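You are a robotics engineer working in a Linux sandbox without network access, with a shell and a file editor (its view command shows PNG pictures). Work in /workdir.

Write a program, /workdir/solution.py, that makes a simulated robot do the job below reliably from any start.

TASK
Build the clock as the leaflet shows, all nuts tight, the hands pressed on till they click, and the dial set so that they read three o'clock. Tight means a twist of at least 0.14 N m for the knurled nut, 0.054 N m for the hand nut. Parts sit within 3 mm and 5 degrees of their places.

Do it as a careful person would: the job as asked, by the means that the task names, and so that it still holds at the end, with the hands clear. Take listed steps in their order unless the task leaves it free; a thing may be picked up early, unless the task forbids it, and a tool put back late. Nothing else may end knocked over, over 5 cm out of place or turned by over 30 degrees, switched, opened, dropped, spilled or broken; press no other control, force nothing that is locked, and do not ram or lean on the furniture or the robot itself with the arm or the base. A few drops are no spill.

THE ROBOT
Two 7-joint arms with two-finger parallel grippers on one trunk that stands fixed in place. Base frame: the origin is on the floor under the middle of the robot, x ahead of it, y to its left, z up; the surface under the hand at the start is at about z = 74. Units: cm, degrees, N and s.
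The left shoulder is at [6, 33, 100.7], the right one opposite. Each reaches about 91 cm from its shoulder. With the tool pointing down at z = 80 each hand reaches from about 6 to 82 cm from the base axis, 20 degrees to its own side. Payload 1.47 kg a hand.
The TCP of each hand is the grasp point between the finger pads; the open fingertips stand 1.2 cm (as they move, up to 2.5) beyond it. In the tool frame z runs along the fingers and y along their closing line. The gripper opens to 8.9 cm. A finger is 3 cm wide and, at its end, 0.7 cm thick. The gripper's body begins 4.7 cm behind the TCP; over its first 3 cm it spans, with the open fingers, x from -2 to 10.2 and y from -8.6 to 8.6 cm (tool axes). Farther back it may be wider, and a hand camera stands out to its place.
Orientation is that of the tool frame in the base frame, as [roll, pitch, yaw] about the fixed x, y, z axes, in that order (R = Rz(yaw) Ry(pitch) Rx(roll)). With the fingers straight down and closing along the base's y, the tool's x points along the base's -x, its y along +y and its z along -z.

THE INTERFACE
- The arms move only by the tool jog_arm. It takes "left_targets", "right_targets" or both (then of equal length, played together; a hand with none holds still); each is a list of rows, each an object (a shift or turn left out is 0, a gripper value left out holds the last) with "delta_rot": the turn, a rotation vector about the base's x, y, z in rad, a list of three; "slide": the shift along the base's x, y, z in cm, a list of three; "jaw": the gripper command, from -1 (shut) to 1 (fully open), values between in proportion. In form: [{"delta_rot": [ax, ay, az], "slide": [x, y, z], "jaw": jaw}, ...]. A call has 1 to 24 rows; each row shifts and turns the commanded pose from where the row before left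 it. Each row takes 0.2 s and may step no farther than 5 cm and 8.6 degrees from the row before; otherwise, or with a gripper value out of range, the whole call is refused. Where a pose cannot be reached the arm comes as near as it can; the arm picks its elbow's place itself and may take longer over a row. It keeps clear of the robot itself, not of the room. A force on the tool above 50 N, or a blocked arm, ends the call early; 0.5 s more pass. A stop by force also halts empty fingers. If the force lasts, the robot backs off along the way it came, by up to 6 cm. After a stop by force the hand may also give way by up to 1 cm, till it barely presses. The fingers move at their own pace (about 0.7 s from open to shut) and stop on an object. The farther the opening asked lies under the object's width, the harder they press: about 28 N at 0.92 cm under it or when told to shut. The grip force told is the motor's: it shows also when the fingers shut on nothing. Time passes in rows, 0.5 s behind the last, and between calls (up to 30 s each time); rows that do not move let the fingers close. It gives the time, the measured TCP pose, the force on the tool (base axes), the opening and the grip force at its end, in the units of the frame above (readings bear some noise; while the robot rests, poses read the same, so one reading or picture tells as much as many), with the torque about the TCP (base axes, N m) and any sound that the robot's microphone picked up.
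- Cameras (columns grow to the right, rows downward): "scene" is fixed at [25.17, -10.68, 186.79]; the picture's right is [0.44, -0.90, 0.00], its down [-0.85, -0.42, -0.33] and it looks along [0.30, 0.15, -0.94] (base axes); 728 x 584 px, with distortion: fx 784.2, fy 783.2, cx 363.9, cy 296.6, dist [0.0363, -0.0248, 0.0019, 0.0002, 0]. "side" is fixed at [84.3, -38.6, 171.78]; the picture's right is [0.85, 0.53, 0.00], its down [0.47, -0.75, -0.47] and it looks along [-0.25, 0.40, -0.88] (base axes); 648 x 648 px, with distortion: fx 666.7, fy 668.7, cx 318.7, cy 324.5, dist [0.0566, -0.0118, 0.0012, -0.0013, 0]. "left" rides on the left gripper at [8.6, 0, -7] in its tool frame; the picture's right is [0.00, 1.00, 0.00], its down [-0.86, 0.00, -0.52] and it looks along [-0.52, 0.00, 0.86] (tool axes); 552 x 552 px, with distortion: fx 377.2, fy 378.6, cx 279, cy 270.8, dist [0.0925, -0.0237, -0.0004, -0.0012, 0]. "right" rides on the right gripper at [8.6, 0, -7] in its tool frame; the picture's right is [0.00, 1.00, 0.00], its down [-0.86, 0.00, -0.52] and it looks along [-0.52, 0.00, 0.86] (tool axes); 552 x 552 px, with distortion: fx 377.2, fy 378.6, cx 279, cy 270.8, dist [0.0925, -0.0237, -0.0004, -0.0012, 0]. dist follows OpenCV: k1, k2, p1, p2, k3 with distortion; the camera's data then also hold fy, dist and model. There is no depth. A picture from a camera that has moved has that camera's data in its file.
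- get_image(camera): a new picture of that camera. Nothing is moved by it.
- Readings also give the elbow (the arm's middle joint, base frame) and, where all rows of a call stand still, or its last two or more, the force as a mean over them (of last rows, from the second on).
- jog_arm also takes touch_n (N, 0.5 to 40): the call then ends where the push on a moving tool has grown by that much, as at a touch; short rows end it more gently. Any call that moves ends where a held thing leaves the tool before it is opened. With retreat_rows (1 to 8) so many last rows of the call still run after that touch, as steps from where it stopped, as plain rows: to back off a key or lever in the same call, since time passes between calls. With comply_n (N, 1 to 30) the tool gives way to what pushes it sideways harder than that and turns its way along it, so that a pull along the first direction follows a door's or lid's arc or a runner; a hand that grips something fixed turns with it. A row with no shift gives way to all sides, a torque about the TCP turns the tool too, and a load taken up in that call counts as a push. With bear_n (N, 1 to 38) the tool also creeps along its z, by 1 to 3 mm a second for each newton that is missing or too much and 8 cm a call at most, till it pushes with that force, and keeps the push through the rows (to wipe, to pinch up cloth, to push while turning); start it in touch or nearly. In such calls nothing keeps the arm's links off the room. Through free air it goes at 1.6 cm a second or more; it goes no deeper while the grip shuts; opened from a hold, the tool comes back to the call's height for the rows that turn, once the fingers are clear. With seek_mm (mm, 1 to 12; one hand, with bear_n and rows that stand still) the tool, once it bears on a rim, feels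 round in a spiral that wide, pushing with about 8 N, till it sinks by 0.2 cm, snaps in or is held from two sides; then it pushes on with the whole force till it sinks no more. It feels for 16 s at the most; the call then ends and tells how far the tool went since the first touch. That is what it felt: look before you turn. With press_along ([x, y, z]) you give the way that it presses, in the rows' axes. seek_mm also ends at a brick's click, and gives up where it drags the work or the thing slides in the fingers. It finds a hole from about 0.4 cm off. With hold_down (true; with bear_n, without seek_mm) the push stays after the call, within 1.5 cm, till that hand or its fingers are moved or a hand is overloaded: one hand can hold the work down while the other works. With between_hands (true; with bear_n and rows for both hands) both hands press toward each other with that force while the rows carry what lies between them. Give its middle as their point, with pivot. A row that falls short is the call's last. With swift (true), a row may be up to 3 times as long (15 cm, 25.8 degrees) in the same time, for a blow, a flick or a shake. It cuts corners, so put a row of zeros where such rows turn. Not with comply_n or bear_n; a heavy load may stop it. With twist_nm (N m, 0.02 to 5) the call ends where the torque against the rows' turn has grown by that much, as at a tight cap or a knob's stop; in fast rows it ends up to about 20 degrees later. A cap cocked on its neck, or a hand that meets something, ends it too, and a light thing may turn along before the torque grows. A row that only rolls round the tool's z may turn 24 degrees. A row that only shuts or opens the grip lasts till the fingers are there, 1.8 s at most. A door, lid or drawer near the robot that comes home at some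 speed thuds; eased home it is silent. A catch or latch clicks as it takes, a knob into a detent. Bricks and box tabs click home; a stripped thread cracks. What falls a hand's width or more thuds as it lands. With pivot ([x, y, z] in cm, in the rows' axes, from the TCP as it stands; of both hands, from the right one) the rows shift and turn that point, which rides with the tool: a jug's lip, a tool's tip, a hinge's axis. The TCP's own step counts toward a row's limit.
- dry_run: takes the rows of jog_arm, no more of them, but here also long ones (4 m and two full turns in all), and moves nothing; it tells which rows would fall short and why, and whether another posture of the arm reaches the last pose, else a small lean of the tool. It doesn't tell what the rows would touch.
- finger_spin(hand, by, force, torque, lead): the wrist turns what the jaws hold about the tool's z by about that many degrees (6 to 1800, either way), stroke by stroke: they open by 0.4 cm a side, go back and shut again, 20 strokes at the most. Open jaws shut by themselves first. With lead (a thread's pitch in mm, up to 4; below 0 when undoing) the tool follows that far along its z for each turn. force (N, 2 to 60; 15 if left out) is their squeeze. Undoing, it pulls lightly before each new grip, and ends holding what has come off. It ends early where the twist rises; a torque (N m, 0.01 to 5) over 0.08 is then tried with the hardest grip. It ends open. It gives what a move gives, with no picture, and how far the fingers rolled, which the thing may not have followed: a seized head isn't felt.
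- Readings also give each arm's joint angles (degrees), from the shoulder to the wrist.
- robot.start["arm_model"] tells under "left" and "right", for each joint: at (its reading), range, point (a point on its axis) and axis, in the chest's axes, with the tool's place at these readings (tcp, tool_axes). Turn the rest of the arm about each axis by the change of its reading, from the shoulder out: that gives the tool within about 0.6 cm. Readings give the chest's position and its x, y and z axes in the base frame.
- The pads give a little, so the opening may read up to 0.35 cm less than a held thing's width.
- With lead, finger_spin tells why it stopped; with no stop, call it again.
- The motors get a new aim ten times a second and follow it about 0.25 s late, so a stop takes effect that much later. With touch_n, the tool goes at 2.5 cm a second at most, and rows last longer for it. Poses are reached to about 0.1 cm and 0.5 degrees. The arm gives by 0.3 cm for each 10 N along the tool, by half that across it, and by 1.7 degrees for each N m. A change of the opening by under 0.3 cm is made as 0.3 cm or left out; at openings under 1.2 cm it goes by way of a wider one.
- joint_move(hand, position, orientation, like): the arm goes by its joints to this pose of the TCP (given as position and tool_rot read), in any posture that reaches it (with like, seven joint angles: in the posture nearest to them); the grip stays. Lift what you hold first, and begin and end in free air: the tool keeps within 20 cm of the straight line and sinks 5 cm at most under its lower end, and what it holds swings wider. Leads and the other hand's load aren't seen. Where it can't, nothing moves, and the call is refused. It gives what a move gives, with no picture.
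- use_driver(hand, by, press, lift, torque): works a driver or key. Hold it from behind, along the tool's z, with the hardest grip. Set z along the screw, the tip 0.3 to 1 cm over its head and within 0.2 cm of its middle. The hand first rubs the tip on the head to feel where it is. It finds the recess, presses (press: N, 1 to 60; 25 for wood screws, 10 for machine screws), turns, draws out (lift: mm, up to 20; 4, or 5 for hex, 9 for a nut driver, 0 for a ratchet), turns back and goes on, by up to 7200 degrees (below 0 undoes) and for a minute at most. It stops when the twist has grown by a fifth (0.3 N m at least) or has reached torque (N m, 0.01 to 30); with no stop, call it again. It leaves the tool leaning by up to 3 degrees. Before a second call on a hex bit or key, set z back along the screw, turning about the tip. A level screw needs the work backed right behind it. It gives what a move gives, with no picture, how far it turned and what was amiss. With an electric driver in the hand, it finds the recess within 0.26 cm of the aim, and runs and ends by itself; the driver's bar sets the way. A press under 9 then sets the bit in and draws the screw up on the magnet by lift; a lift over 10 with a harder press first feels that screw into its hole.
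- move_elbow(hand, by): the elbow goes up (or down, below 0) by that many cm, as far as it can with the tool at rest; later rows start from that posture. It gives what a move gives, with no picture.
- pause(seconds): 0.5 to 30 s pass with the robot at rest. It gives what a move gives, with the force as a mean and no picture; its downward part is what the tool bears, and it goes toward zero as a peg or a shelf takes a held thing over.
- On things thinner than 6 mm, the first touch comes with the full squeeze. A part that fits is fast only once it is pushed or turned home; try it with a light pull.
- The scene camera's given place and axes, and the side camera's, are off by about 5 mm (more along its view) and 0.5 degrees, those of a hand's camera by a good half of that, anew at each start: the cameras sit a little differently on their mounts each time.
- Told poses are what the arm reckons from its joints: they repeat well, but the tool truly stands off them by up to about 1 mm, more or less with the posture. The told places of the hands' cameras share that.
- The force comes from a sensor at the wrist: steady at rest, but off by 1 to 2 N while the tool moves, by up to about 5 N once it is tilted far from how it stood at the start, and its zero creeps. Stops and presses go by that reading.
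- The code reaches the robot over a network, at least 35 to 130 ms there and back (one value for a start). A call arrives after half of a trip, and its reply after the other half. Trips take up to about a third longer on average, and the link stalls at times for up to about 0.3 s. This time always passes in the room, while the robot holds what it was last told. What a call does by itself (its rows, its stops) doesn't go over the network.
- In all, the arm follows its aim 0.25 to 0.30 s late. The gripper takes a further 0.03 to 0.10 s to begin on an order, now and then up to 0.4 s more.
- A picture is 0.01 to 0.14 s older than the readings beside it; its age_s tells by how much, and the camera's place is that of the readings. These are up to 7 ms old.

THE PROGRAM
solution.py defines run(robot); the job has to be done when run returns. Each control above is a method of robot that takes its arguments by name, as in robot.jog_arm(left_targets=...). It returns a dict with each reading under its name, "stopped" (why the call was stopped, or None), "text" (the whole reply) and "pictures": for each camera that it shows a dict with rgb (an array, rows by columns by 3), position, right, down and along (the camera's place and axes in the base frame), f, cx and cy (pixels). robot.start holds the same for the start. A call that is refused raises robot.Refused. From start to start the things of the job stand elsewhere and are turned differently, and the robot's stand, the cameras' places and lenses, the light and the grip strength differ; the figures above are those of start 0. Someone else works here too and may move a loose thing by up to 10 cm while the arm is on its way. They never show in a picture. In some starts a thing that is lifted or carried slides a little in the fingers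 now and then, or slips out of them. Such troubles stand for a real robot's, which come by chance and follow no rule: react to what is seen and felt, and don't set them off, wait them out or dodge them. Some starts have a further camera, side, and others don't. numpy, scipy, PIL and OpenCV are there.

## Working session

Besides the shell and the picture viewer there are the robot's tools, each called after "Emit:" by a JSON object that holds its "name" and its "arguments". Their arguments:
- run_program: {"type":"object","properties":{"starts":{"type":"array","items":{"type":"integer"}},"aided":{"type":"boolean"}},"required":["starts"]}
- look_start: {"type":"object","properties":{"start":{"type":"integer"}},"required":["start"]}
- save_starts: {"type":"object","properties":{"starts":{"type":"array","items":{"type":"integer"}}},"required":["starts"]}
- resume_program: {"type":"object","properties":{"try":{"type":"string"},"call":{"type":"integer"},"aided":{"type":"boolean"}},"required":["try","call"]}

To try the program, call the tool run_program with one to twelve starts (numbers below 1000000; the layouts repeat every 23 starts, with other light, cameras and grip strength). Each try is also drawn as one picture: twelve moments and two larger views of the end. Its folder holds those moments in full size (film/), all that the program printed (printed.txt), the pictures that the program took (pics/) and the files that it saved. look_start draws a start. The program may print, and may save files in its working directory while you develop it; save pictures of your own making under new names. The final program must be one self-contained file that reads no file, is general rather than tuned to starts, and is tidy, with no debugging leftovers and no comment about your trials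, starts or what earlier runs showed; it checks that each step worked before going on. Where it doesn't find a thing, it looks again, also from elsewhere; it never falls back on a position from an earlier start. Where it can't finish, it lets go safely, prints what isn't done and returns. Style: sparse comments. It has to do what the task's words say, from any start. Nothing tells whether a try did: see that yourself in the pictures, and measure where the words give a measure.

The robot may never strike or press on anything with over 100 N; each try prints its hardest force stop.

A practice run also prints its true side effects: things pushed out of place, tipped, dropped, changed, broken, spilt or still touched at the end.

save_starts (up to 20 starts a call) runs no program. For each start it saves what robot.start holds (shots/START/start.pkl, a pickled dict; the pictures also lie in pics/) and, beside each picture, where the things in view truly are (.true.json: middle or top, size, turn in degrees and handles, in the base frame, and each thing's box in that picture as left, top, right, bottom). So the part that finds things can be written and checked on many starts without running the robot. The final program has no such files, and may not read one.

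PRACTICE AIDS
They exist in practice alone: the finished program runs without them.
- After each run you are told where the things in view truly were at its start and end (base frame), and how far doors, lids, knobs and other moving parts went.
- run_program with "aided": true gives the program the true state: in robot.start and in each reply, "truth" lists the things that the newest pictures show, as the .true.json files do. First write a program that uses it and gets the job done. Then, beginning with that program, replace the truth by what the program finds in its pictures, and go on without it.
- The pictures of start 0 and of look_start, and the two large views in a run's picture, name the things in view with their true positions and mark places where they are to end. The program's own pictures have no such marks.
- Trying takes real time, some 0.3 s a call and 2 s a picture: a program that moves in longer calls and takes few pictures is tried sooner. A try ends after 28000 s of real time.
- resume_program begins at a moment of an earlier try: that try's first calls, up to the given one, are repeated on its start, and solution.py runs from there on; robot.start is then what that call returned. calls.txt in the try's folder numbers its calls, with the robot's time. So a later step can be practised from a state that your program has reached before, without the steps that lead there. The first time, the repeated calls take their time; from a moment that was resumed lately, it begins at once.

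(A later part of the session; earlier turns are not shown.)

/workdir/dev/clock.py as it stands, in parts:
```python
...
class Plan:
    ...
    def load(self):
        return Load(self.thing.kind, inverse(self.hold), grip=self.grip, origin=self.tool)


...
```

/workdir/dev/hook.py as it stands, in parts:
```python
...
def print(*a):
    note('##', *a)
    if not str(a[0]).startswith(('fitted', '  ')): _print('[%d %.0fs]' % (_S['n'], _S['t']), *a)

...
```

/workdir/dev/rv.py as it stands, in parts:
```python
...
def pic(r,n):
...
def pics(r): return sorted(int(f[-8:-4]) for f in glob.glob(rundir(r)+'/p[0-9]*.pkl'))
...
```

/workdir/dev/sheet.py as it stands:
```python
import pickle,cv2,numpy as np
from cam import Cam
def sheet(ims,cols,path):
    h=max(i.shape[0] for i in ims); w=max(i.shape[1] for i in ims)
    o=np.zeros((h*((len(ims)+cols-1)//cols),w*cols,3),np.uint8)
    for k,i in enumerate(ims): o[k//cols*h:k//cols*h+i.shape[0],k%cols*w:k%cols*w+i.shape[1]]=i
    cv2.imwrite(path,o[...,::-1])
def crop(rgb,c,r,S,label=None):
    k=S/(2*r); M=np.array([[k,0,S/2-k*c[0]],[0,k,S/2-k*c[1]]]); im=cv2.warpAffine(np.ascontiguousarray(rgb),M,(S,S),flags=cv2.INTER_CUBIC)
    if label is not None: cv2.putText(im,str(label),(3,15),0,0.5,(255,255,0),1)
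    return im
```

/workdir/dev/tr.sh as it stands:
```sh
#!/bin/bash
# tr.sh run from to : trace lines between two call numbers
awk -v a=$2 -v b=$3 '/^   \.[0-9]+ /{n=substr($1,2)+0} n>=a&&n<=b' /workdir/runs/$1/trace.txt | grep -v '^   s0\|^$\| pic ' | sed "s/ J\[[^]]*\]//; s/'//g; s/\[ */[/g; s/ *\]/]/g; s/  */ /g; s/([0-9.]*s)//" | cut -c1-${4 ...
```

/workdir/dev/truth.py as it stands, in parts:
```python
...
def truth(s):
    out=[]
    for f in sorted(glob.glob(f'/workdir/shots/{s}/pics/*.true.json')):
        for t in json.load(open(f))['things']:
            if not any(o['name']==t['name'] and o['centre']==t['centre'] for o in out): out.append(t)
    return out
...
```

```bash
cd /workdir/dev; export OMP_NUM_THREADS=1; (python t5.py 0 1 2 3 4 5 6 7 8 9 10 11 > o1.txt 2>&1 &  python t5.py 12 13 14 15 16 17 18 19 20 21 22 > o2.txt 2>&1; wait); cat o1.txt o2.txt; grep -c "low_path: None" ../runs/015*/trace.txt; ls stock
```

```text
0 [58.  6.] 6s knurut R0/7.2> L0/1.2
1 [63.  3.] 8s knurut R10/7.9> L0/1.2; hournd L10/8.3> L0/1.1; minund L40/12.4^> L0/1.0; handut L20/8.5> L0/0.8
2 [58.  4.] 7s knurut R0/7.3> L0/1.2
3 [62. -3.] 6s knurut NOPLAN([ 94. -28.  75.]); minund L10/8.8> R0/1.0
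4 [64. -3.] 7s anchor R10/5.3; hournd L10/8.7> L0/1.1; handut R10/7.9> L0/0.8
5 [63.  9.] 7s centel L50/10.6> L0/1.3; hournd L10/8.3> L0/1.0; minund L10/7.9> L0/0.8
6 [46.  7.] 7s hournd L10/8.8> R0/1.2; minund L10/8.5> L0/0.8
7 [ 65. -11.] 8s coppel L0/7.2> R0/2.7; escael L0/7.2> R0/2.8; anchor L0/7.6> R0/3.3; knurut R20/8.6> L0/0.4; knurut NOPLAN([90. 18. 75.]); hournd L-10/8.2> R0/1.1
8 [38. -5.] 7s escael L-30/9.8^> L0/2.7; knurut L10/7.9> R0/0.7
9 [ 58. -12.] 6s anchor L10/6.1; knurut R10/7.9> L0/1.0
10 [57. -6.] 6s bellll L20/8.9^> R0/0.9; knurut L0/7.9> R0/1.0
11 [64. -4.] 12s coppel R-40/11.0> L0/2.6; anchor L10/6.8; knurut R0/7.2> R0/7.2> R0/7.2> R0/7.2> STUCK; bellll L30/9.8> R0/1.7; hournd L10/8.4> L0/1.2
12 [56.  1.] 6s minund L-10/8.3> L0/0.8
13 [62. -9.] 7s coppel L-10/8.0; anchor R-10/6.9; hournd L0/7.3> R0/1.1; minund L0/7.4> R0/1.0
14 [56. -1.] 7s barrel L20/8.5> L10/2.1; anchor NOPLAN([77. 31. 75.]); minund L-10/8.3> L0/1.1
15 [ 52. -16.] 6s coppel R10/5.6; handut L20/8.5> R0/0.8
16 [58.  1.] 6s knurut R10/7.9> L0/1.0
17 [61. -8.] 6s barrel L10/2.9^; anchor L-10/8.5> R0/3.2
18 [37. -4.] 5s knurut R10/7.9> L0/0.4; knurut NOPLAN([ 79. -14.  75.])
19 [55.  9.] 6s anchor L10/5.6
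20 [41. -4.] 6s bellll L-30/9.6^> L0/1.0
21 [54. -9.] 6s barrel L-30/10.1^> R10/2.1; centel L30/9.2> R0/1.3; knurut none; minund L10/7.9> R0/0.9
22 [59.  5.] 7s knurut R0/7.2> L0/1.1; handut L10/7.9> R0/0.8
../runs/015_start48/trace.txt:0
../runs/015_start51/trace.txt:0
../runs/015_start52/trace.txt:0
../runs/015_start58/trace.txt:0
46.pkl
47.pkl
48.pkl
49.pkl
50.pkl
51.pkl
52.pkl
57.pkl
58.pkl
59.pkl
60.pkl
63.pkl
64.pkl
```

```bash
cd /workdir/dev; cat truth.py; cat t9.py ts.py t1.py
```

```text
import json,glob,pickle
def truth(s):
    out=[]
    for f in sorted(glob.glob(f'/workdir/shots/{s}/pics/*.true.json')):
        for t in json.load(open(f))['things']:
            if not any(o['name']==t['name'] and o['centre']==t['centre'] for o in out): out.append(t)
    return out
def start(s): return pickle.load(open(f'/workdir/shots/{s}/start.pkl','rb'))
# coverage of the planner over toppled poses
from t5 import *
rng=np.random.default_rng(int(sys.argv[1]))
for kind in sys.argv[2:]:
    kind=[k for k in SHAPES if k.startswith(kind)][0]; st=[s for s in STEPS if s.kind==kind][0]; sh=SHAPES[kind]
    for A in resting_attitudes(sh):
        out=[]; t0=time.time()
        for i in range(4):
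            J=setup(0); J.loose=[t for t in J.loose if t.kind!=kind]; cl=J.obstacles()
            while True:
                c=np.array([rng.uniform(35,76),rng.uniform(-45,45)])
                if np.linalg.norm(cl[:,:2]-c,axis=1).min()>5: break
            J.loose.append(Thing(kind,shift(*c,TABLE)@laid(sh,A,[rng.uniform(0,360)])[0])); o,w=dry(J,st); out.append(o)
        print(kind[:6],'t%.0f'%tilt(A),A[2,:2],'%.0fs'%(time.time()-t0),' |'.join(out).replace('> L0/','>').replace('> R0/','>'),flush=True)
# inventory on the first survey of runs
from rv import *
for r in sys.argv[1:]:
    V=survey_views(r); T=all_truth(V); t0=time.time(); F=take_stock(KINDS,V); t1=time.time(); out=[]
    for t in T:
        k=t['kind']
        if k not in SHAPES: continue
        sh=SHAPES[k]; c=(sh.cloud.min(0)+sh.cloud.max(0))/2
        G=sorted([f for f in F if f.kind==k],key=lambda f:np.linalg.norm(apply(f.pose,c)-t['centre']))
        if not G: out.append(k+' MISSING'); continue
        f=G[0]; e=np.linalg.norm(apply(f.pose,c)-t['centre']); y=wrap(heading(f.pose)-t['yaw'],sh.period) if sh.period else 0
        if e>.35 or abs(y)>3 or abs(tilt(f.pose)-t['tilt'])>3 or f.score<.45 or t['tilt']>20: out.append('%s s%.2f e%.1f y%.0f t%.0f/%s'%(k[:8],f.score,e,y,tilt(f.pose),t['tilt']))
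    print(r,'%.0fs'%(t1-t0),'; '.join(out),flush=True)
from vt import *
KINDS=['barrel','centre wheel','copper wheel','escape wheel','anchor','front plate']+['knurled nut']*3+['bell','chapter ring','hour hand','minute hand','hand nut']
for s in map(int,sys.argv[1:]):
    L,T=load(s); V=[l['v'] for l in L if l['tag']=='survey']; t0=time.time()
    F=take_stock(KINDS,V); t1=time.time(); G0=Ground(V,F); C=G0.cloud; out=[]
    for t in T:
        k=t['kind']
        if k not in SHAPES: continue
        sh=SHAPES[k]; c=(sh.cloud.min(0)+sh.cloud.max(0))/2
        G=sorted([f for f in F if f.kind==k],key=lambda f:np.linalg.norm(apply(f.pose,c)-t['centre']))
        if not G: out.append(k+' MISSING'); continue
        f=G[0]; e=np.linalg.norm(apply(f.pose,c)-t['centre']); y=wrap(heading(f.pose)-t['yaw'],sh.period) if sh.period else 0
        if e>.35 or abs(y)>3 or abs(tilt(f.pose)-t['tilt'])>3 or f.score<.5 or t['tilt']>20: out.append('%s s%.2f e%.1f y%.0f t%.0f/%s'%(k[:8],f.score,e,y,tilt(f.pose),t['tilt']))
    print(s,'%.0fs %.1fs'%(t1-t0,time.time()-t1),len(C),'; '.join(out),flush=True)
    pickle.dump(([(f.kind,f.pose,f.score) for f in F],G0),open(f'stock/{s}.pkl','wb'))
```

```bash
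cd /workdir/dev; python - <<'E'
import truth as TR
for l in (3,7,11,13,14,15,18,21):
    T=TR.truth(l)
    if l+23<40:
        for t in TR.truth(l+23):
            if not any(o['name']==t['name'] and abs(o['centre'][0]-t['centre'][0])+abs(o['centre'][1]-t['centre'][1])<.5 for o in T): T.append(t)
    print(l,[(t['name'][-5:],t['centre'],t.get('tilt')) for t in T if t['name'] in('knurled nut','front plate') or (l==14 and 'anchor' in t['name']) or (l==11 and 'plinth' in t['name'])])
print(sorted({t['name'] for l in range(23) for t in TR.truth(l)}))
E
ls ../shots/7/pics ../shots/14/pics
```

```text
3 [('plate', [70.1, -38.3, 75.7], 7), ('d nut', [74.7, 18.0, 74.6], 0), ('d nut', [45.7, -33.3, 74.6], 0)]
7 [('plate', [45.7, -35.2, 75.6], 13), ('d nut', [90.3, 18.1, 74.6], 0), ('d nut', [50.0, -22.4, 74.6], 0), ('d nut', [84.5, -40.4, 74.6], 0)]
11 [('linth', [63.8, -4.0, 79.7], 0), ('plate', [61.3, -37.2, 75.7], 7), ('d nut', [52.1, 7.9, 74.6], 0), ('d nut', [45.8, -7.3, 74.6], 0), ('d nut', [62.1, -42.7, 74.6], 0)]
13 [('plate', [58.0, -44.8, 75.4], 13), ('d nut', [71.6, 6.7, 74.6], 0), ('d nut', [35.3, -24.7, 74.6], 0), ('d nut', [60.9, -47.3, 74.7], 13)]
14 [('nchor', [76.6, 31.5, 75.1], 86), ('plate', [38.1, -35.3, 75.7], 10), ('d nut', [71.0, 29.3, 74.6], 0), ('d nut', [68.5, -19.4, 74.6], 0), ('d nut', [43.1, -42.5, 74.6], 0)]
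15 [('plate', [60.4, -52.0, 75.5], 15), ('d nut', [68.7, -13.8, 74.6], 0), ('d nut', [62.6, -55.0, 74.7], 14), ('d nut', [58.4, -28.4, 74.6], 0)]
18 [('plate', [42.2, -31.8, 76.0], 9), ('d nut', [71.2, -7.2, 74.6], 0), ('d nut', [78.6, -22.0, 74.6], 0)]
21 [('plate', [47.3, -52.1, 75.8], 6), ('d nut', [34.1, -4.5, 74.6], 0), ('d nut', [73.8, -53.6, 74.6], 0)]
['centre wheel', 'chapter ring', 'clock anchor', 'clock bell', 'clock plinth', 'copper wheel', 'escape wheel', 'front plate', 'hand nut', 'hour hand', 'knurled nut', 'minute hand', 'plate rest', 'ring rest', 'spring barrel', 'wheel board']
../shots/14/pics:
000_left.json
000_left.png
000_left.true.json
000_right.json
000_right.png
000_right.true.json
000_scene.json
000_scene.png
000_scene.true.json
000_side.json
000_side.png
000_side.true.json

../shots/7/pics:
000_left.json
000_left.png
000_left.true.json
000_right.json
000_right.png
000_right.true.json
000_scene.json
000_scene.png
000_scene.true.json
000_side.json
000_side.png
000_side.true.json
```

```bash
cd /workdir/dev; python - <<'E'
import cv2,json,numpy as np
ims=[]
for s in (7,30):
  for c in ('scene','side'):
    try: T=json.load(open(f'../shots/{s}/pics/000_{c}.true.json'))['things']
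    except: continue
    im=cv2.imread(f'../shots/{s}/pics/000_{c}.png')
    for t in T:
        if t['name']=='knurled nut' and t['centre'][0]>88:
            b=t['box']; cx,cy=(b[0]+b[2])//2,(b[1]+b[3])//2
            ims.append(cv2.resize(cv2.getRectSubPix(im,(240,240),(cx,cy)),(480,480),interpolation=cv2.INTER_CUBIC))
            print(s,c,t)
cv2.imwrite('/workdir/view/a.png',np.hstack(ims))
E
```

```text
7 scene {'name': 'knurled nut', 'centre': [90.3, 18.1, 74.6], 'size': [2.1, 2.1, 1.2], 'yaw': -101.0, 'tilt': 0, 'foot_top_z': [74.0, 75.2], 'box': [456, 215, 466, 222]}Traceback (most recent call last):
  File "<stdin>", line 10, in <module>
KeyError: 'box'
```

View /workdir/view/a.png

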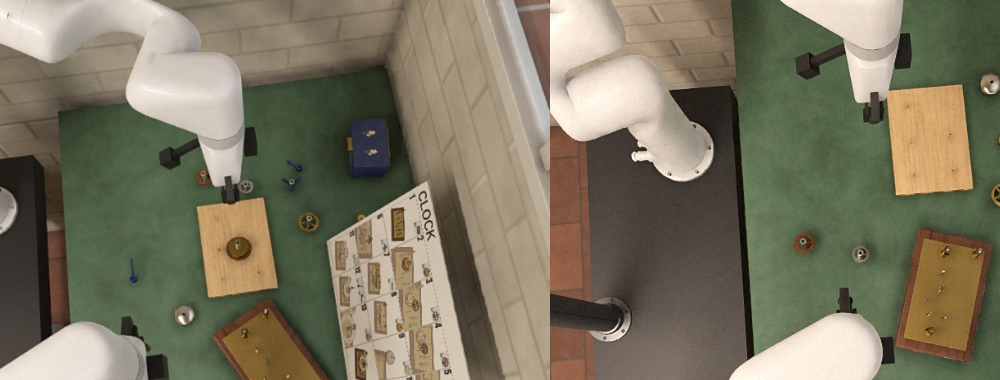

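Emit:
{"name": "run_program", "arguments": {"starts": [53,57,60,49,47,59], "aided": true}}

```text
start 53: the program ran to its end; ended at 1312 s after 714 calls; force stops 0; side effects: none; picture: runs/016_start53/film.png
truly, at the start (base frame, cm): clock plinth middle [65.1, -11.1, 79.7], turned -63.0 degrees; spring barrel middle [61.5, 15.2, 77.1], turned 0.0 degrees; centre wheel middle [78.0, 19.0, 76.1], turned 174.0 degrees; copper wheel middle [56.0, 33.4, 76.1], turned 136.0 degrees; escape wheel middle [65.1, 29.3, 76.1], turned 123.0 degrees; clock anchor middle [75.6, 28.7, 76.1], turned 176.0 degrees; front plate middle [45.7, -35.2, 75.6], turned -15.0 degrees; chapter ring middle [68.6, -40.0, 75.5], turned -104.0 degrees; clock bell middle [47.6, 1.9, 74.9], turned 0.0 degrees; knurled nut middle [90.3, 18.1, 74.6], turned -101.0 degrees; knurled nut middle [50.0, -22.4, 74.6], turned -30.0 degrees; hour hand middle [77.2, 34.4, 74.5], turned 137.0 degrees; minute hand middle [37.1, 14.2, 74.5], turned 3.0 degrees; hand nut middle [76.9, -28.5, 74.5], turned -116.0 degrees; knurled nut middle [84.5, -40.4, 74.6], turned 2.0 degrees; plate rest middle [53.3, -38.1, 74.7], turned -76.0 degrees
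truly, at the end (base frame, cm): clock plinth middle [65.1, -11.0, 79.7], turned -63.0 degrees; spring barrel middle [62.2, -8.6, 78.6], turned 2.0 degrees; centre wheel middle [63.7, -11.8, 78.6], turned 104.0 degrees; copper wheel middle [62.9, -14.6, 78.6], turned 153.0 degrees; escape wheel middle [65.0, -16.3, 78.6], turned 179.0 degrees; clock anchor middle [67.3, -15.2, 78.6], turned -63.0 degrees; front plate middle [63.7, -11.7, 81.6], turned 117.0 degrees; chapter ring middle [63.8, -11.7, 82.1], turned -63.0 degrees; clock bell middle [65.2, -1.1, 79.5], turned -64.0 degrees; knurled nut middle [65.1, -1.2, 81.6], turned -177.0 degrees; knurled nut middle [67.2, -18.7, 82.4], turned 56.0 degrees; hour hand middle [64.4, -13.1, 83.0], turned -64.0 degrees; minute hand middle [65.9, -10.6, 84.0], turned -63.0 degrees; hand nut middle [63.7, -11.7, 85.6], turned -90.0 degrees; knurled nut middle [60.2, -4.8, 82.4], turned -82.0 degrees; plate rest middle [53.3, -38.1, 74.7], turned -76.0 degrees
truly, parts that move: casket lid turns from 0 (shut) to 100 (open) degrees: -0 at the start, -0 to -0 on the way, -0 at the end
[84 206s] setback: the barrel does not go onto its pin
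[174 446s] setback: the barrel does not go onto its pin
[213 507s] setback: the barrel is not where it was seen
[714 1312s] the clock is built
calls 714 pics 183 sim 1312s cpu 73s mem 252MB

start 57: the program ran to its end; ended at 1891 s after 1249 calls; force stops 0; side effects: none; picture: runs/016_start57/film.png
truly, at the start (base frame, cm): clock plinth middle [63.8, -4.0, 79.7], turned 178.0 degrees; spring barrel middle [40.1, 4.6, 76.1], turned 163.0 degrees; centre wheel middle [76.9, 45.4, 76.1], turned -71.0 degrees; copper wheel middle [62.8, 11.6, 75.7], turned -157.0 degrees; escape wheel middle [61.5, 19.7, 77.1], turned -176.0 degrees; clock anchor middle [77.6, 10.4, 76.1], turned -103.0 degrees; front plate middle [61.3, -37.2, 75.7], turned 46.0 degrees; chapter ring middle [73.5, -23.8, 75.5], turned -86.0 degrees; clock bell middle [89.9, 31.8, 74.9], turned -61.0 degrees; knurled nut middle [52.1, 7.9, 74.6], turned -48.0 degrees; knurled nut middle [45.8, -7.3, 74.6], turned -104.0 degrees; hour hand middle [78.5, 30.7, 74.5], turned -165.0 degrees; minute hand middle [40.9, 14.7, 74.5], turned 146.0 degrees; hand nut middle [56.7, -15.1, 74.5], turned 172.0 degrees; knurled nut middle [62.1, -42.7, 74.6], turned -156.0 degrees; plate rest middle [60.2, -26.5, 74.7], turned -72.0 degrees
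truly, at the end (base frame, cm): clock plinth middle [63.8, -4.0, 79.7], turned 178.0 degrees; spring barrel middle [67.3, -2.6, 78.6], turned 122.0 degrees; centre wheel middle [63.8, -2.5, 78.6], turned -115.0 degrees; copper wheel middle [61.7, -0.4, 78.6], turned 89.0 degrees; escape wheel middle [59.1, -1.5, 78.6], turned -129.0 degrees; clock anchor middle [59.1, -4.0, 78.6], turned 179.0 degrees; front plate middle [63.8, -2.6, 81.6], turned -2.0 degrees; chapter ring middle [73.5, -23.8, 75.5], turned -86.0 degrees; clock bell middle [89.9, 31.8, 74.9], turned -61.0 degrees; knurled nut middle [56.0, -2.3, 82.4], turned -129.0 degrees; knurled nut middle [45.2, 6.1, 74.6], turned 91.0 degrees; hour hand middle [78.5, 30.7, 74.5], turned -165.0 degrees; minute hand middle [40.9, 14.7, 74.5], turned 146.0 degrees; hand nut middle [56.7, -15.1, 74.5], turned 172.0 degrees; knurled nut middle [42.1, -11.9, 74.6], turned 151.0 degrees; plate rest middle [60.1, -26.5, 74.7], turned -72.0 degrees
truly, parts that move: casket lid turns from 0 (shut) to 100 (open) degrees: -0 at the start, -0 to -0 on the way, -0 at the end
[99 181s] setback: the copper wheel is not where it was seen
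[333 552s] setback: no grasp was found with which the knurled nut can be fitted
[447 714s] setback: no grasp was found with which the knurled nut can be fitted
[561 880s] setback: no grasp was found with which the knurled nut can be fitted
[675 1044s] setback: no grasp was found with which the knurled nut can be fitted
[789 1214s] setback: no grasp was found with which the knurled nut can be fitted
[903 1382s] setback: no grasp was found with which the knurled nut can be fitted
[1017 1548s] setback: no grasp was found with which the knurled nut can be fitted
[1131 1715s] setback: no grasp was found with which the knurled nut can be fitted
[1245 1883s] setback: no grasp was found with which the knurled nut can be fitted
[1249 1891s] not done: knurled nut, bell, knurled nut, chapter ring, hour hand, minute hand, hand nut
calls 1249 pics 299 sim 1891s cpu 195s mem 259MB

start 60: the program ran to its end; ended at 682 s after 421 calls; force stops 0; side effects: none; picture: runs/016_start60/film.png
truly, at the start (base frame, cm): clock plinth middle [55.8, -0.9, 79.7], turned -107.0 degrees; spring barrel middle [83.5, 30.2, 76.1], turned 16.0 degrees; centre wheel middle [69.3, 18.0, 76.1], turned -161.0 degrees; copper wheel middle [29.3, 11.5, 76.1], turned -178.0 degrees; escape wheel middle [40.2, 8.3, 76.1], turned 110.0 degrees; clock anchor middle [76.6, 31.5, 75.1], turned -164.0 degrees; front plate middle [38.1, -35.3, 75.7], turned 170.0 degrees; chapter ring middle [62.7, -29.9, 75.5], turned -103.0 degrees; clock bell middle [69.7, 41.5, 74.9], turned 129.0 degrees; knurled nut middle [71.0, 29.3, 74.6], turned -123.0 degrees; knurled nut middle [68.5, -19.4, 74.6], turned -164.0 degrees; hour hand middle [70.6, 11.9, 74.5], turned -82.0 degrees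; minute hand middle [75.2, 34.0, 74.5], turned 101.0 degrees; hand nut middle [71.1, -4.9, 74.5], turned 105.0 degrees; knurled nut middle [43.1, -42.5, 74.6], turned -45.0 degrees; wheel board middle [56.1, 31.0, 75.2], turned -90.0 degrees
truly, at the end (base frame, cm): clock plinth middle [55.8, -0.9, 79.7], turned -107.0 degrees; spring barrel middle [55.4, 2.9, 78.6], turned -83.0 degrees; centre wheel middle [54.3, -0.4, 78.6], turned -67.0 degrees; copper wheel middle [51.8, -2.0, 78.6], turned -95.0 degrees; escape wheel middle [52.1, -4.7, 78.6], turned 173.0 degrees; clock anchor middle [76.6, 31.5, 75.1], turned -164.0 degrees; front plate middle [38.1, -35.3, 75.7], turned 170.0 degrees; chapter ring middle [62.7, -29.9, 75.5], turned -103.0 degrees; clock bell middle [69.7, 41.5, 74.9], turned 129.0 degrees; knurled nut middle [71.0, 29.3, 74.6], turned -123.0 degrees; knurled nut middle [68.5, -19.4, 74.6], turned -164.0 degrees; hour hand middle [70.6, 11.9, 74.5], turned -82.0 degrees; minute hand middle [75.2, 34.0, 74.5], turned 101.0 degrees; hand nut middle [71.1, -4.9, 74.5], turned 105.0 degrees; knurled nut middle [43.1, -42.5, 74.6], turned -45.0 degrees; plate rest middle [47.1, -28.7, 74.7], turned -113.0 degrees
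truly, parts that move: casket lid turns from 0 (shut) to 100 (open) degrees: -0 at the start, -0 to -0 on the way, -0 at the end
[56 92s] setback: the barrel slipped out of the fingers
[181 294s] setback: the anchor cannot be grasped where it lies
[211 330s] setback: the anchor cannot be grasped where it lies
[240 386s] setback: the anchor is not where it was seen
[273 442s] setback: the anchor is not where it was seen
[306 499s] setback: the anchor is not where it was seen
[336 536s] setback: the anchor cannot be grasped where it lies
[362 574s] setback: the anchor cannot be grasped where it lies
[388 617s] setback: no anchor is to be seen
[417 675s] setback: the anchor is not where it was seen
[421 682s] not done: anchor, front plate, knurled nut, knurled nut, bell, knurled nut, chapter ring, hour hand, minute hand, hand nut
calls 421 pics 153 sim 682s cpu 145s mem 264MB

start 49: the program ran to its end; ended at 685 s after 472 calls; force stops 0; side effects: none; picture: runs/016_start49/film.png
truly, at the start (base frame, cm): clock plinth middle [62.1, -2.7, 79.7], turned -90.0 degrees; spring barrel middle [72.6, 42.7, 76.1], turned -170.0 degrees; centre wheel middle [73.7, 2.9, 76.1], turned 92.0 degrees; copper wheel middle [64.9, 45.7, 76.1], turned -84.0 degrees; escape wheel middle [80.1, 36.8, 76.1], turned -137.0 degrees; clock anchor middle [63.8, 32.7, 77.1], turned 100.0 degrees; front plate middle [70.1, -38.3, 75.7], turned -8.0 degrees; chapter ring middle [69.1, -27.1, 75.5], turned -84.0 degrees; clock bell middle [45.5, 19.8, 74.9], turned -69.0 degrees; knurled nut middle [74.7, 18.0, 74.6], turned 81.0 degrees; hour hand middle [73.8, 28.4, 74.5], turned -17.0 degrees; minute hand middle [78.3, 23.9, 74.5], turned 88.0 degrees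; hand nut middle [45.4, 1.5, 74.5], turned 169.0 degrees; knurled nut middle [45.7, -33.3, 74.6], turned 83.0 degrees; plate rest middle [55.9, -30.3, 74.7], turned -70.0 degrees; wheel board middle [61.1, 26.0, 75.2], turned -90.0 degrees
truly, at the end (base frame, cm): 
truly, parts that move: casket lid turns from 0 (shut) to 100 (open) degrees: -0 at the start, -0 to -0 on the way, -0 at the end
[245 386s] setback: the knurled nut cannot be grasped where it lies
[286 442s] setback: the knurled nut slipped out of the fingers
[316 476s] setback: the knurled nut cannot be grasped where it lies
[342 509s] setback: the knurled nut cannot be grasped where it lies
[368 543s] setback: the knurled nut cannot be grasped where it lies
[394 578s] setback: the knurled nut cannot be grasped where it lies
[420 611s] setback: the knurled nut cannot be grasped where it lies
[446 647s] setback: the knurled nut cannot be grasped where it lies
[472 685s] setback: the knurled nut cannot be grasped where it lies
[472 685s] not done: knurled nut, chapter ring, hour hand, minute hand, hand nut
calls 472 pics 164 sim 685s cpu 82s mem 263MB

start 47: the program ran to its end; ended at 1007 s after 679 calls; force stops 0; side effects: none; picture: runs/016_start47/film.png
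truly, at the start (base frame, cm): clock plinth middle [62.6, 3.5, 79.7], turned -90.0 degrees; spring barrel middle [64.6, 53.2, 76.1], turned -164.0 degrees; centre wheel middle [48.7, 11.7, 76.1], turned 92.0 degrees; copper wheel middle [76.8, 35.7, 76.1], turned -27.0 degrees; escape wheel middle [76.2, 12.9, 76.1], turned -38.0 degrees; clock anchor middle [50.4, -11.9, 76.1], turned 93.0 degrees; front plate middle [52.5, -42.1, 74.8], turned 143.0 degrees; chapter ring middle [68.5, -29.6, 75.5], turned -109.0 degrees; clock bell middle [44.2, 38.4, 75.4], turned -144.0 degrees; knurled nut middle [48.3, -3.5, 74.6], turned 8.0 degrees; knurled nut middle [78.3, -41.3, 74.6], turned 34.0 degrees; hour hand middle [76.3, 22.1, 74.5], turned -157.0 degrees; minute hand middle [46.3, 39.2, 74.5], turned -115.0 degrees; hand nut middle [75.8, -0.7, 74.5], turned 96.0 degrees; knurled nut middle [54.8, -38.1, 74.6], turned 64.0 degrees; wheel board middle [61.1, 31.0, 75.2], turned -90.0 degrees
truly, at the end (base frame, cm): clock plinth middle [62.6, 3.5, 79.7], turned -90.0 degrees; spring barrel middle [61.1, 7.1, 78.6], turned 116.0 degrees; centre wheel middle [61.1, 3.5, 78.6], turned 18.0 degrees; copper wheel middle [59.1, 1.4, 78.6], turned 33.0 degrees; escape wheel middle [60.2, -1.2, 78.6], turned -80.0 degrees; clock anchor middle [62.7, -1.2, 78.6], turned -90.0 degrees; front plate middle [61.1, 3.6, 81.6], turned 89.0 degrees; chapter ring middle [61.1, 3.6, 82.1], turned -91.0 degrees; clock bell middle [67.1, 12.3, 79.5], turned 140.0 degrees; knurled nut middle [61.1, -4.3, 82.4], turned 26.0 degrees; knurled nut middle [67.1, 12.3, 81.6], turned 111.0 degrees; hour hand middle [61.1, 2.0, 83.0], turned -91.0 degrees; minute hand middle [50.4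, 33.7, 74.4], turned -23.0 degrees; hand nut middle [75.8, -0.7, 74.5], turned 96.0 degrees; knurled nut middle [61.1, 11.3, 82.4], turned -17.0 degrees; wheel board middle [61.1, 31.0, 75.2], turned -90.0 degrees
truly, parts that move: casket lid turns from 0 (shut) to 100 (open) degrees: -0 at the start, -0 to -0 on the way, -0 at the end
[110 181s] setback: the escape wheel slipped out of the fingers
[412 634s] setback: the minute hand cannot be grasped where it lies
[453 688s] setback: the minute hand slipped out of the fingers
[486 737s] setback: the minute hand is not where it was seen
[519 782s] setback: the minute hand is not where it was seen
[549 817s] setback: the minute hand cannot be grasped where it lies
[578 864s] setback: the minute hand is not where it was seen
[608 898s] setback: the minute hand cannot be grasped where it lies
[642 952s] setback: the fingers missed the minute hand
[675 999s] setback: the minute hand is not where it was seen
[679 1007s] not done: minute hand, hand nut
calls 679 pics 209 sim 1007s cpu 93s mem 253MB

start 59: the program ran to its end; ended at 787 s after 479 calls; force stops 0; side effects: none; picture: runs/016_start59/film.png
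truly, at the start (base frame, cm): clock plinth middle [62.2, -9.2, 79.7], turned -14.0 degrees; spring barrel middle [34.8, 27.8, 76.8], turned -91.0 degrees; centre wheel middle [63.1, 46.4, 76.1], turned 170.0 degrees; copper wheel middle [70.9, 10.0, 75.6], turned 139.0 degrees; escape wheel middle [53.1, 7.0, 76.1], turned -154.0 degrees; clock anchor middle [39.4, 9.2, 74.9], turned -18.0 degrees; front plate middle [58.0, -44.8, 75.4], turned -160.0 degrees; chapter ring middle [66.9, -29.3, 75.5], turned -91.0 degrees; clock bell middle [66.4, 21.1, 74.9], turned 93.0 degrees; knurled nut middle [71.6, 6.7, 74.6], turned 53.0 degrees; knurled nut middle [35.3, -24.7, 74.6], turned 23.0 degrees; hour hand middle [55.6, 41.9, 74.5], turned 99.0 degrees; minute hand middle [61.3, 27.0, 74.5], turned 6.0 degrees; hand nut middle [57.1, -32.3, 74.5], turned 163.0 degrees; knurled nut middle [60.9, -47.3, 74.7], turned -167.0 degrees; plate rest middle [50.1, -28.5, 74.7], turned -90.0 degrees
truly, at the end (base frame, cm): clock plinth middle [62.2, -9.2, 79.7], turned -14.0 degrees; spring barrel middle [58.4, -9.8, 78.6], turned 14.0 degrees; centre wheel middle [61.9, -10.7, 78.6], turned 126.0 degrees; copper wheel middle [63.5, -13.1, 78.6], turned -54.0 degrees; escape wheel middle [66.2, -12.7, 78.6], turned -177.0 degrees; clock anchor middle [66.8, -10.2, 78.6], turned -13.0 degrees; front plate middle [61.9, -10.7, 81.6], turned 166.0 degrees; chapter ring middle [62.0, -10.6, 82.1], turned -14.0 degrees; clock bell middle [54.7, -2.7, 79.5], turned 29.0 degrees; knurled nut middle [54.3, -8.8, 82.4], turned 114.0 degrees; knurled nut middle [69.5, -12.5, 82.4], turned 136.0 degrees; hour hand middle [63.4, -11.0, 83.0], turned -13.0 degrees; minute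 hand middle [62.5, -8.4, 84.0], turned -16.0 degrees; hand nut middle [61.9, -10.7, 85.6], turned -172.0 degrees; knurled nut middle [54.7, -2.7, 81.6], turned 129.0 degrees; wheel board middle [45.6, 25.0, 75.2], turned -69.0 degrees
truly, parts that move: casket lid turns from 0 (shut) to 100 (open) degrees: -0 at the start, -0 to -0 on the way, -0 at the end
[39 78s] setback: the barrel slipped out of the fingers
[479 787s] the clock is built
calls 479 pics 116 sim 787s cpu 97s mem 245MB
```

```bash
cd /workdir/dev; ./tr.sh 016_start53 28 86 170
```

```text
 .28 33s joint r0 p[38.17 -46.98 99.53] F[0. 0. -0.6] w8.89 
survey: 
=== barrel (call 28, 33s, cpu 13)
plan_pick: cost 2.3 right direct True w1.2 pitch 10 lean 10
 .29 48s joint r0 p[54.32 9.04 96.97] F[-0.2 -0.1 0.] w8.89 
 .30 50s jog_a r8 p[59.75 13.61 91.23] F[0. -0.1 -0.3] w8.89 
track: True s0.76 barrel at [61.49 15.15 75.] y0 t0 | err [-0.01 -0.05 0.] y0.0 true tilt 0 foot 75.0
 .32 52s jog_a r5 p[60.76 14.38 84.81] F[0.3 0. -0.2] w2.68 
track: True s0.74 barrel at [61.48 15.14 75.] y0 t0 | err [-0.02 -0.06 0.] y0.0 true tilt 0 foot 75.0
 .34 53s jog_a r2 p[60.79 14.47 83.88] F[-0.1 0.1 -0.2] w2.68 
 .35 56s jog_a r9 {touch_n: 7} p[61.18 14.88 80.46] F[-0.1 0.1 -0.2] w2.68 
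 .36 56s jog_a r1 p[61.17 14.88 80.46] F[-0.2 0. -0.2] w1.17 
gauge: s0.55 inhand [-0.43 -0. 5.41] lean 10.0 barrel at [61.47 15.17 75.02] y-0 t0 | err [-0.03 -0.03 0.02] y0.0 true tilt 1 foot 75.0
 .38 58s jog_a r6 p[61.28 14.88 83.39] F[0. 0. -1.3] w1.17 
 .39 62s jog_a r14 p[68.25 -14.13 92.04] F[0.2 0.3 -1.2] w1.17 
 .40 63s jog_a r2 p[68.33 -14.13 92.07] F[0.2 -0.1 -0.9] w1.17 
recheck: slid 0.00 barrel at [68.14 -13.7 86.64] y57 t0 | err [-0.06 -0.1 0.04] y0.0 true tilt 1 foot 86.6
track_plinth: s0.68 plinth at [64.99 -11.16 73.94] y117 t0 | err [-0.11 -0.06 -0.01] y179.7 true tilt 0 foot 74.0
 .42 65s jog_a r2 p[68.01 -14. 92.06] F[0.3 0.1 -1.1] w1.17 
 .43 68s jog_a r9 {touch_n: 6} p[68.06 -14.04 86.82] F[0.3 0. -0.8] w1.17 
recheck: slid 0.00 barrel at [67.89 -13.63 81.38] y57 t0 | err [-0.11 -0.03 -0.02] y0.0 true tilt 1 foot 81.3
track_plinth: s0.70 plinth at [64.98 -11.13 73.94] y117 t0 | err [-0.12 -0.03 -0.01] y179.6 true tilt 0 foot 74.0
 .45 69s jog_a r4 p[68.06 -14.03 86.22] F[0.1 0.1 -1.] w1.17 
 .46 75s jog_a r24 {comply_n: 2, bear_n: 4} p[68.11 -13.96 85.91] F[-0.7 -0.2 3.7] w1.17 
 .47 80s jog_a r24 {comply_n: 2, bear_n: 4} p[68.12 -13.95 85.91] F[-0.7 -0.2 3.7] w1.17 
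recheck: slid 0.00 barrel at [67.92 -13.58 80.48] y57 t0 | err [-0.07 -0.06 -0.02] y0.0 true tilt 1 foot 80.4
 .49 97s jog_a r3 {seek_mm: 3, bear_n: 4} p[68.09 -13.71 85.73] F[-1.3 1.5 3.1] w1.17 
 {the right tool went since the first touch: [-0.02, 0.24, -0.2]}
 .50 103s jog_a r24 {comply_n: 2, bear_n: 4} p[68.1 -13.72 85.73] F[-0.9 1.4 3.1] w1.17 
recheck: slid 0.15 barrel at [67.9 -13.33 80.14] y57 t0 | err [-0.08 0.08 -0.16] y0.0 true tilt 9 foot 79.7
 .52 107s jog_a r16 {comply_n: 2, pivot: [-0.1, 0.5, -5.5], bear_n: 4} p[68.05 -13.86 85.75] F[-1.2 0.2 3.4] w1.17 
 .53 112s jog_a r24 {comply_n: 2, bear_n: 4} p[68.14 -13.83 85.72] F[-1. 0.2 3.] w1.17 
recheck: slid 0.15 barrel at [67.91 -13.45 80.17] y57 t0 | err [-0.07 0.06 -0.13] y0.0 true tilt 9 foot 79.7
 .55 129s jog_a r3 {seek_mm: 3, bear_n: 4} p[68.15 -13.63 85.65] F[1.3 0.1 3.3] w1.17 
 {the right tool went since the first touch: [0.04, 0.2, -0.09]}
 .56 135s jog_a r24 {comply_n: 2, bear_n: 4} p[68.15 -13.61 85.64] F[-0.1 0.3 3.1] w1.17 
recheck: slid 0.25 barrel at [67.94 -13.25 79.95] y57 t1 | err [-0.14 0.17 -0.25] y0.0 true tilt 12 foot 79.5
 .58 139s jog_a r16 {comply_n: 2, pivot: [-0.2, 0.5, -5.7], bear_n: 4} p[68.02 -13.65 85.63] F[-1.5 0.3 3.5] w1.17 
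 .59 144s jog_a r24 {comply_n: 2, bear_n: 4} p[68.11 -13.67 85.62] F[-0.4 0.5 2.6] w1.17 
recheck: slid 0.20 barrel at [67.9 -13.27 80.02] y57 t0 | err [-0.09 0.14 -0.18] y0.0 true tilt 12 foot 79.5
lower: False dz 3.57 off [0. 0.32]
 .61 146s jog_a r5 {comply_n: 2} p[68.16 -13.67 87.53] F[0.1 -0.2 -1.2] w1.17 
 .62 148s jog_a r4 p[68.14 -13.68 92.22] F[0.1 -0.1 -1.1] w1.17 
recheck: slid 0.20 barrel at [67.9 -13.26 86.59] y57 t0 | err [-0.18 0.14 -0.21] y0.0 true tilt 12 foot 86.1
track_plinth: s0.68 plinth at [64.98 -11.18 73.94] y117 t0 | err [-0.12 -0.08 -0.01] y179.7 true tilt 0 foot 74.0
 .64 149s jog_a r2 p[68.08 -14.1 92.3] F[0.1 0. -1.1] w1.17 
 .65 152s jog_a r9 {touch_n: 6} p[68.07 -14.05 87.03] F[0.2 -0.3 -0.8] w1.17 
recheck: slid 0.20 barrel at [67.88 -13.69 81.41] y57 t0 | err [-0.12 0.13 -0.19] y0.0 true tilt 12 foot 80.9
track_plinth: s0.71 plinth at [64.97 -11.17 73.94] y117 t0 | err [-0.13 -0.07 -0.01] y179.6 true tilt 0 foot 74.0
 .67 154s jog_a r4 p[68.09 -14.02 86.48] F[0.2 -0.1 -1.1] w1.17 
 .68 159s jog_a r24 {comply_n: 2, bear_n: 4} p[68.13 -14.01 85.71] F[-0.2 0.7 2.6] w1.17 
 .69 165s jog_a r24 {comply_n: 2, bear_n: 4} p[68.13 -14.01 85.71] F[-0.2 0.6 2.5] w1.17 
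recheck: slid 0.23 barrel at [67.96 -13.55 80.06] y56 t0 | err [-0.14 0.13 -0.24] y0.0 true tilt 12 foot 79.6
 .71 169s jog_a r16 {comply_n: 2, pivot: [-0.1, 0.5, -5.6], bear_n: 4} p[68.02 -13.96 85.7] F[-1.6 0.3 3.6] w1.17 
 .72 174s jog_a r24 {comply_n: 2, bear_n: 4} p[68.01 -13.97 85.71] F[-0.3 1. 3.2] w1.17 
recheck: slid 0.23 barrel at [67.84 -13.54 80.04] y56 t0 | err [-0.17 0.16 -0.26] y0.0 true tilt 12 foot 79.6
 .74 178s jog_a r16 {comply_n: 2, pivot: [-0.1, 0.5, -5.6], bear_n: 4} p[67.97 -13.98 85.7] F[-1.3 0.3 3.3] w1.17 
 .75 184s jog_a r24 {comply_n: 2, bear_n: 4} p[68. -13.98 85.7] F[-1.2 0.3 2.9] w1.17 
recheck: slid 0.22 barrel at [67.81 -13.55 80.04] y56 t0 | err [-0.08 0.15 -0.26] y0.0 true tilt 12 foot 79.6
 .77 188s jog_a r16 {comply_n: 2, pivot: [-0.1, 0.5, -5.6], bear_n: 4} p[67.97 -13.98 85.69] F[-1.7 0.4 3.3] w1.17 
 .78 193s jog_a r24 {comply_n: 2, bear_n: 4} p[67.98 -13.97 85.69] F[-1.2 0.6 2.9] w1.17 
recheck: slid 0.27 barrel at [67.8 -13.56 79.99] y56 t0 | err [-0.1 0.14 -0.31] y0.0 true tilt 12 foot 79.6
 .80 197s jog_a r16 {comply_n: 2, pivot: [-0.1, 0.5, -5.7], bear_n: 4} p[67.95 -13.95 85.68] F[-1.1 0.3 3.1] w1.17 
 .81 203s jog_a r24 {comply_n: 2, bear_n: 4} p[67.98 -13.94 85.68] F[-0.9 0.2 2.8] w1.17 
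recheck: slid 0.25 barrel at [67.78 -13.53 80.] y56 t0 | err [-0.11 0.17 -0.3] y0.0 true tilt 12 foot 79.6
lower: False dz 3.56 off [-0.1 0.11]
 .83 205s jog_a r5 {comply_n: 2} p[67.95 -14.02 87.48] F[0. -0.1 -1.4] w1.17 
 .84 206s jog_a r4 p[68. -14. 92.34] F[0.1 0. -1.1] w1.17 
## setback: the barrel does not go onto its pin
 .85 210s jog_a r14 p[44.64 -12.21 82.64] F[0.1 -0.2 -1.1] w1.17 
 .86 211s jog_a r2 p[44.67 -12.22 82.65] F[-0.1 -0.2 -1.] w1.17 
```

```bash
cd /workdir/dev; grep -n "knurled\|setback" ../runs/016_start49/trace.txt | cut -c1-170 | head -50
```

```text
39:   s0.72 knurled nut at [ 45.72 -33.23  74.  ] y0 t0 | err [0.02 0.07 0.  ] y0.0 true tilt 0 foot 74.0
40:   s0.69 knurled nut at [74.67 17.82 74.  ] y0 t0 | err [-0.03 -0.18  0.  ] y0.0 true tilt 0 foot 74.0
42:   s0.38 knurled nut at [79.91  7.92 75.22] y4 t97 | err [  4.62 -10.12   0.55] y0.0 true tilt 0 foot 74.0
264:=== knurled nut (call 171, 280s, cpu 20)
272:track(0.0s): True s0.82 knurled nut at [ 45.71 -33.23  74.  ] y0 t0 | err [0.01 0.07 0.  ] y0.0 true tilt 0 foot 74.0
275:track(0.0s): True s0.85 knurled nut at [ 45.71 -33.23  74.  ] y0 t0 | err [0.01 0.07 0.  ] y0.0 true tilt 0 foot 74.0
280:gauge(0.0s): s0.73 inhand [ 0.08 -0.01  2.72] lean 0.0 knurled nut at [ 45.77 -33.23  74.07] y-0 t0 | err [0.08 0.07 0.07] y0.0 true tilt 0 foot 74.0
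285:recheck(0.2s): slid 0.00 knurled nut at [ 60.62 -10.68  86.61] y80 t0 | err [0.02 0.12 0.01] y0.0 true tilt 0 foot 86.6
290:recheck(0.1s): slid 0.00 knurled nut at [ 60.67 -10.56  83.21] y80 t0 | err [-0.03  0.14  0.01] y0.0 true tilt 0 foot 83.2
296:recheck(0.1s): slid 0.00 knurled nut at [ 60.59 -10.5   81.84] y80 t0 | err [-0.02  0.1   0.04] y0.0 true tilt 0 foot 81.8
302:inspect(0.0s): s0.59 dz 0.26 yaw 170.0 knurled nut at [ 60.55 -10.82  81.34] y80 t0 | err [-0.05 -0.22 -0.46] y0.0 true tilt 0 foot 81.8
303:## fitted the knurled nut
305:=== knurled nut (call 196, 315s, cpu 22)
313:track(0.0s): True s0.74 knurled nut at [74.62 17.83 74.  ] y0 t0 | err [-0.08 -0.17  0.  ] y0.0 true tilt 0 foot 74.0
316:track(0.0s): True s0.76 knurled nut at [74.59 17.84 74.  ] y0 t0 | err [-0.11 -0.16  0.  ] y0.0 true tilt 0 foot 74.0
321:gauge(0.0s): s0.73 inhand [ 0.02 -0.01  2.72] lean 0.0 knurled nut at [74.63 17.89 74.06] y-0 t0 | err [-0.07 -0.11  0.06] y0.0 true tilt 0 foot 74.0
326:recheck(0.2s): slid 0.00 knurled nut at [60.54  5.08 86.57] y-80 t0 | err [-0.06 -0.12  0.07] y0.0 true tilt 0 foot 86.5
331:recheck(0.1s): slid 0.00 knurled nut at [60.53  4.91 83.26] y-80 t0 | err [-0.08 -0.09  0.06] y0.0 true tilt 1 foot 83.2
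341:inspect(0.0s): s0.55 dz 0.17 yaw 10.0 knurled nut at [60.37  5.25 81.35] y-80 t0 | err [-0.13  0.25 -0.45] y0.0 true tilt 0 foot 81.8
342:## fitted the knurled nut
381:=== knurled nut (call 245, 386s, cpu 24)
383:## setback: the knurled nut cannot be grasped where it lies
418:   s0.86 knurled nut at [ 66.88 -36.41  74.  ] y0 t0 | err [-0.02 -0.11 -0.1 ] y0.0 true tilt 7 foot 73.9
423:=== knurled nut (call 275, 420s, cpu 31)
428:track(0.0s): True s0.79 knurled nut at [ 66.87 -36.26  74.  ] y0 t0 | err [-0.03 -0.06  0.  ] y0.0 true tilt 0 foot 74.0
431:track(0.0s): True s0.82 knurled nut at [ 66.87 -36.25  74.  ] y0 t0 | err [-0.03 -0.05  0.  ] y0.0 true tilt 0 foot 74.0
436:gauge(0.0s): s0.74 inhand [ 0.09 -0.01  2.72] lean 0.0 knurled nut at [ 66.93 -36.23  74.03] y0 t0 | err [-0.08  0.07  0.03] y0.0 true tilt 1 foot 74.0
439:## setback: the knurled nut slipped out of the fingers
474:   s0.51 knurled nut at [ 58.39 -16.05  74.  ] y0 t0 | err [-2.21 -5.45 -7.8 ] y0.0 true tilt 0 foot 81.8
479:=== knurled nut (call 316, 476s, cpu 38)
481:## setback: the knurled nut cannot be grasped where it lies
512:   s0.52 knurled nut at [ 58.39 -16.01  74.  ] y0 t0 | err [-2.21 -5.41 -7.8 ] y0.0 true tilt 0 foot 81.8
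517:=== knurled nut (call 342, 509s, cpu 45)
519:## setback: the knurled nut cannot be grasped where it lies
550:   s0.34 knurled nut at [ 83.1  -22.04  75.33] y5 t103 | err [15.51 14.22  0.6 ] y0.0 true tilt 1 foot 74.0
555:=== knurled nut (call 368, 543s, cpu 53)
557:## setback: the knurled nut cannot be grasped where it lies
588:   s0.37 knurled nut at [ 58.25 -16.02  75.3 ] y-180 t101 | err [-1.76 -5.44 -7.22] y0.0 true tilt 0 foot 81.8
593:=== knurled nut (call 394, 578s, cpu 60)
595:## setback: the knurled nut cannot be grasped where it lies
626:   s0.37 knurled nut at [ 58.38 -15.96  74.  ] y0 t0 | err [-2.22 -5.36 -7.8 ] y0.0 true tilt 0 foot 81.8
631:=== knurled nut (call 420, 611s, cpu 67)
633:## setback: the knurled nut cannot be grasped where it lies
664:   s0.31 knurled nut at [ 69.69 -11.71  75.09] y-0 t85 | err [ 8.5  -1.11 -7.26] y0.0 true tilt 0 foot 81.8
669:=== knurled nut (call 446, 647s, cpu 75)
671:## setback: the knurled nut cannot be grasped where it lies
702:   s0.31 knurled nut at [ 88.62 -29.04  75.27] y-97 t99 | err [21.69  7.85  0.57] y0.0 true tilt 1 foot 74.0
707:=== knurled nut (call 472, 685s, cpu 82)
709:## setback: the knurled nut cannot be grasped where it lies
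710:## not done: knurled nut, chapter ring, hour hand, minute hand, hand nut
```

```bash
cd /workdir/dev; ./tr.sh 016_start49 275 290 170; sed -n 465,478p ../runs/016_start49/trace.txt | cut -c1-150; python - <<'E'
from rv import *
r='016_start49'
for n in pics(r):
    if 286<n<330:
        v=pic(r,n); print(n,[(t['centre'],t['tilt']) for t in v.T if t['kind']=='knurled nut'])
E
```

```text
 .275 420s joint r0 p[38.17 -46.94 99.54] F[0.4 0.6 -2.2] w8.87 
survey: 
=== knurled nut (call 275, 420s, cpu 31)
plan_pick: cost 7.2 right direct False w2.2 pitch 0 lean 0
 .276 429s joint r0 p[66.89 -36.36 96.99] F[-0.1 0. -0.9] w8.87 
 .277 431s jog_a r7 p[66.89 -36.38 87.73] F[-0.1 0.1 -0.8] w8.87 
track: True s0.79 knurled nut at [66.87 -36.26 74.] y0 t0 | err [-0.03 -0.06 0.] y0.0 true tilt 0 foot 74.0
 .279 433s jog_a r5 p[66.89 -36.3 81.23] F[0.1 -0.1 -0.8] w3.67 
track: True s0.82 knurled nut at [66.87 -36.25 74.] y0 t0 | err [-0.03 -0.05 0.] y0.0 true tilt 0 foot 74.0
 .281 434s jog_a r2 p[66.87 -36.43 80.21] F[0. -0.1 -0.7] w3.67 
 .282 436s jog_a r9 {touch_n: 7} p[66.91 -36.43 76.74] F[0. -0.1 -0.7] w3.67 
 .283 437s jog_a r1 p[66.92 -36.43 76.76] F[0.1 0. -0.6] w2.18 
gauge: s0.74 inhand [0.09 -0.01 2.72] lean 0.0 knurled nut at [66.93 -36.23 74.03] y0 t0 | err [-0.08 0.07 0.03] y0.0 true tilt 1 foot 74.0
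 .285 439s jog_a r6 p[66.89 -36.37 79.69] F[0.2 -0.2 -1.1] w2.18 
 .286 442s jog_a r22 p[56.53 -13.61 86.21] F[-0.4 0. -1.1] w0.00 STOP stopped in row 11 (right hand): the held thing left the tool; the commanded pose is now the measured
## setback: the knurled nut slipped out of the fingers
 .287 443s jog_a r1 p[56.53 -13.63 86.2] F[0.2 0. -0.8] w0.99 
 .288 445s jog_a r6 p[56.51 -13.62 89.24] F[0. 0. -1.] w0.99 
 .289 447s jog_a r6 p[56.56 -13.64 96.98] F[0.1 0. -0.8] w0.99 
 .290 449s joint r0 p[38.2 -47.07 99.57] F[0.7 0.1 -2.5] w0.99 
   .312 472s joint r0  p[ 62.21 -25.04  99.53] F[ 0.9  0.1 -2.4] w8.87 J[15, 0, -6, 125, -10, 25, 17]  
   .313 pic right
   .314 474s joint r0  p[ 62.26 -47.06  99.54] F[ 1.   1.1 -2.4] w8.87 J[1, 2, -16, 121, 18, 28, -29]  
   .315 pic right
   .316 476s joint r0  p[ 38.19 -47.02  99.58] F[ 1.2  0.3 -2.2] w8.87 J[-29, -46, -2, 160, 22, 40, -44]  
survey(6.3s): 
   s0.43 plinth at [62.07 -2.95 73.91] y-90 t0 | err [-0.03 -0.15 -0.04] y-0.3 true tilt 0 foot 74.0
   s0.52 board at [61.07 25.77 74.  ] y90 t0 | err [-0.03 -0.23  0.  ] y0.1 true tilt 0 foot 74.0
   s0.71 chapter ring at [ 69.06 -27.29  75.4 ] y-84 t0 | err [-0.04 -0.19  0.05] y-0.0 true tilt 0 foot 75.4
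   s0.51 knurled nut at [ 58.39 -16.05  74.  ] y0 t0 | err [-2.21 -5.45 -7.8 ] y0.0 true tilt 0 foot 81.8
   s0.59 hour hand at [72.28 28.65 74.  ] y-18 t0 | err [-0.04 -0.23  0.  ] y-1.0 true tilt 0 foot 74.0
   s0.66 minute hand at [90.32 41.73 74.26] y2 t21 | err [12.15 20.09  0.53] y-85.5 true tilt 0 foot 74.0
   s0.77 hand nut at [45.34  1.23 74.  ] y0 t0 | err [-0.06 -0.27  0.04] y0.0 true tilt 0 foot 74.0

292 []
294 []
296 []
298 []
300 []
302 []
305 [([60.5, 5.0, 82.4], 0), ([60.6, -10.6, 82.4], 0)]
307 []
309 []
311 []
313 []
315 [([60.5, 5.0, 82.4], 0), ([60.6, -10.6, 82.4], 0)]
318 [([60.5, 5.0, 82.4], 0), ([60.6, -10.6, 82.4], 0)]
320 [([60.5, 5.0, 82.4], 0), ([60.6, -10.6, 82.4], 0)]
322 [([60.5, 5.0, 82.4], 0), ([60.6, -10.6, 82.4], 0)]
324 [([60.5, 5.0, 82.4], 0), ([60.6, -10.6, 82.4], 0)]
326 [([60.5, 5.0, 82.4], 0), ([60.6, -10.6, 82.4], 0)]
328 [([60.5, 5.0, 82.4], 0), ([60.6, -10.6, 82.4], 0)]
```

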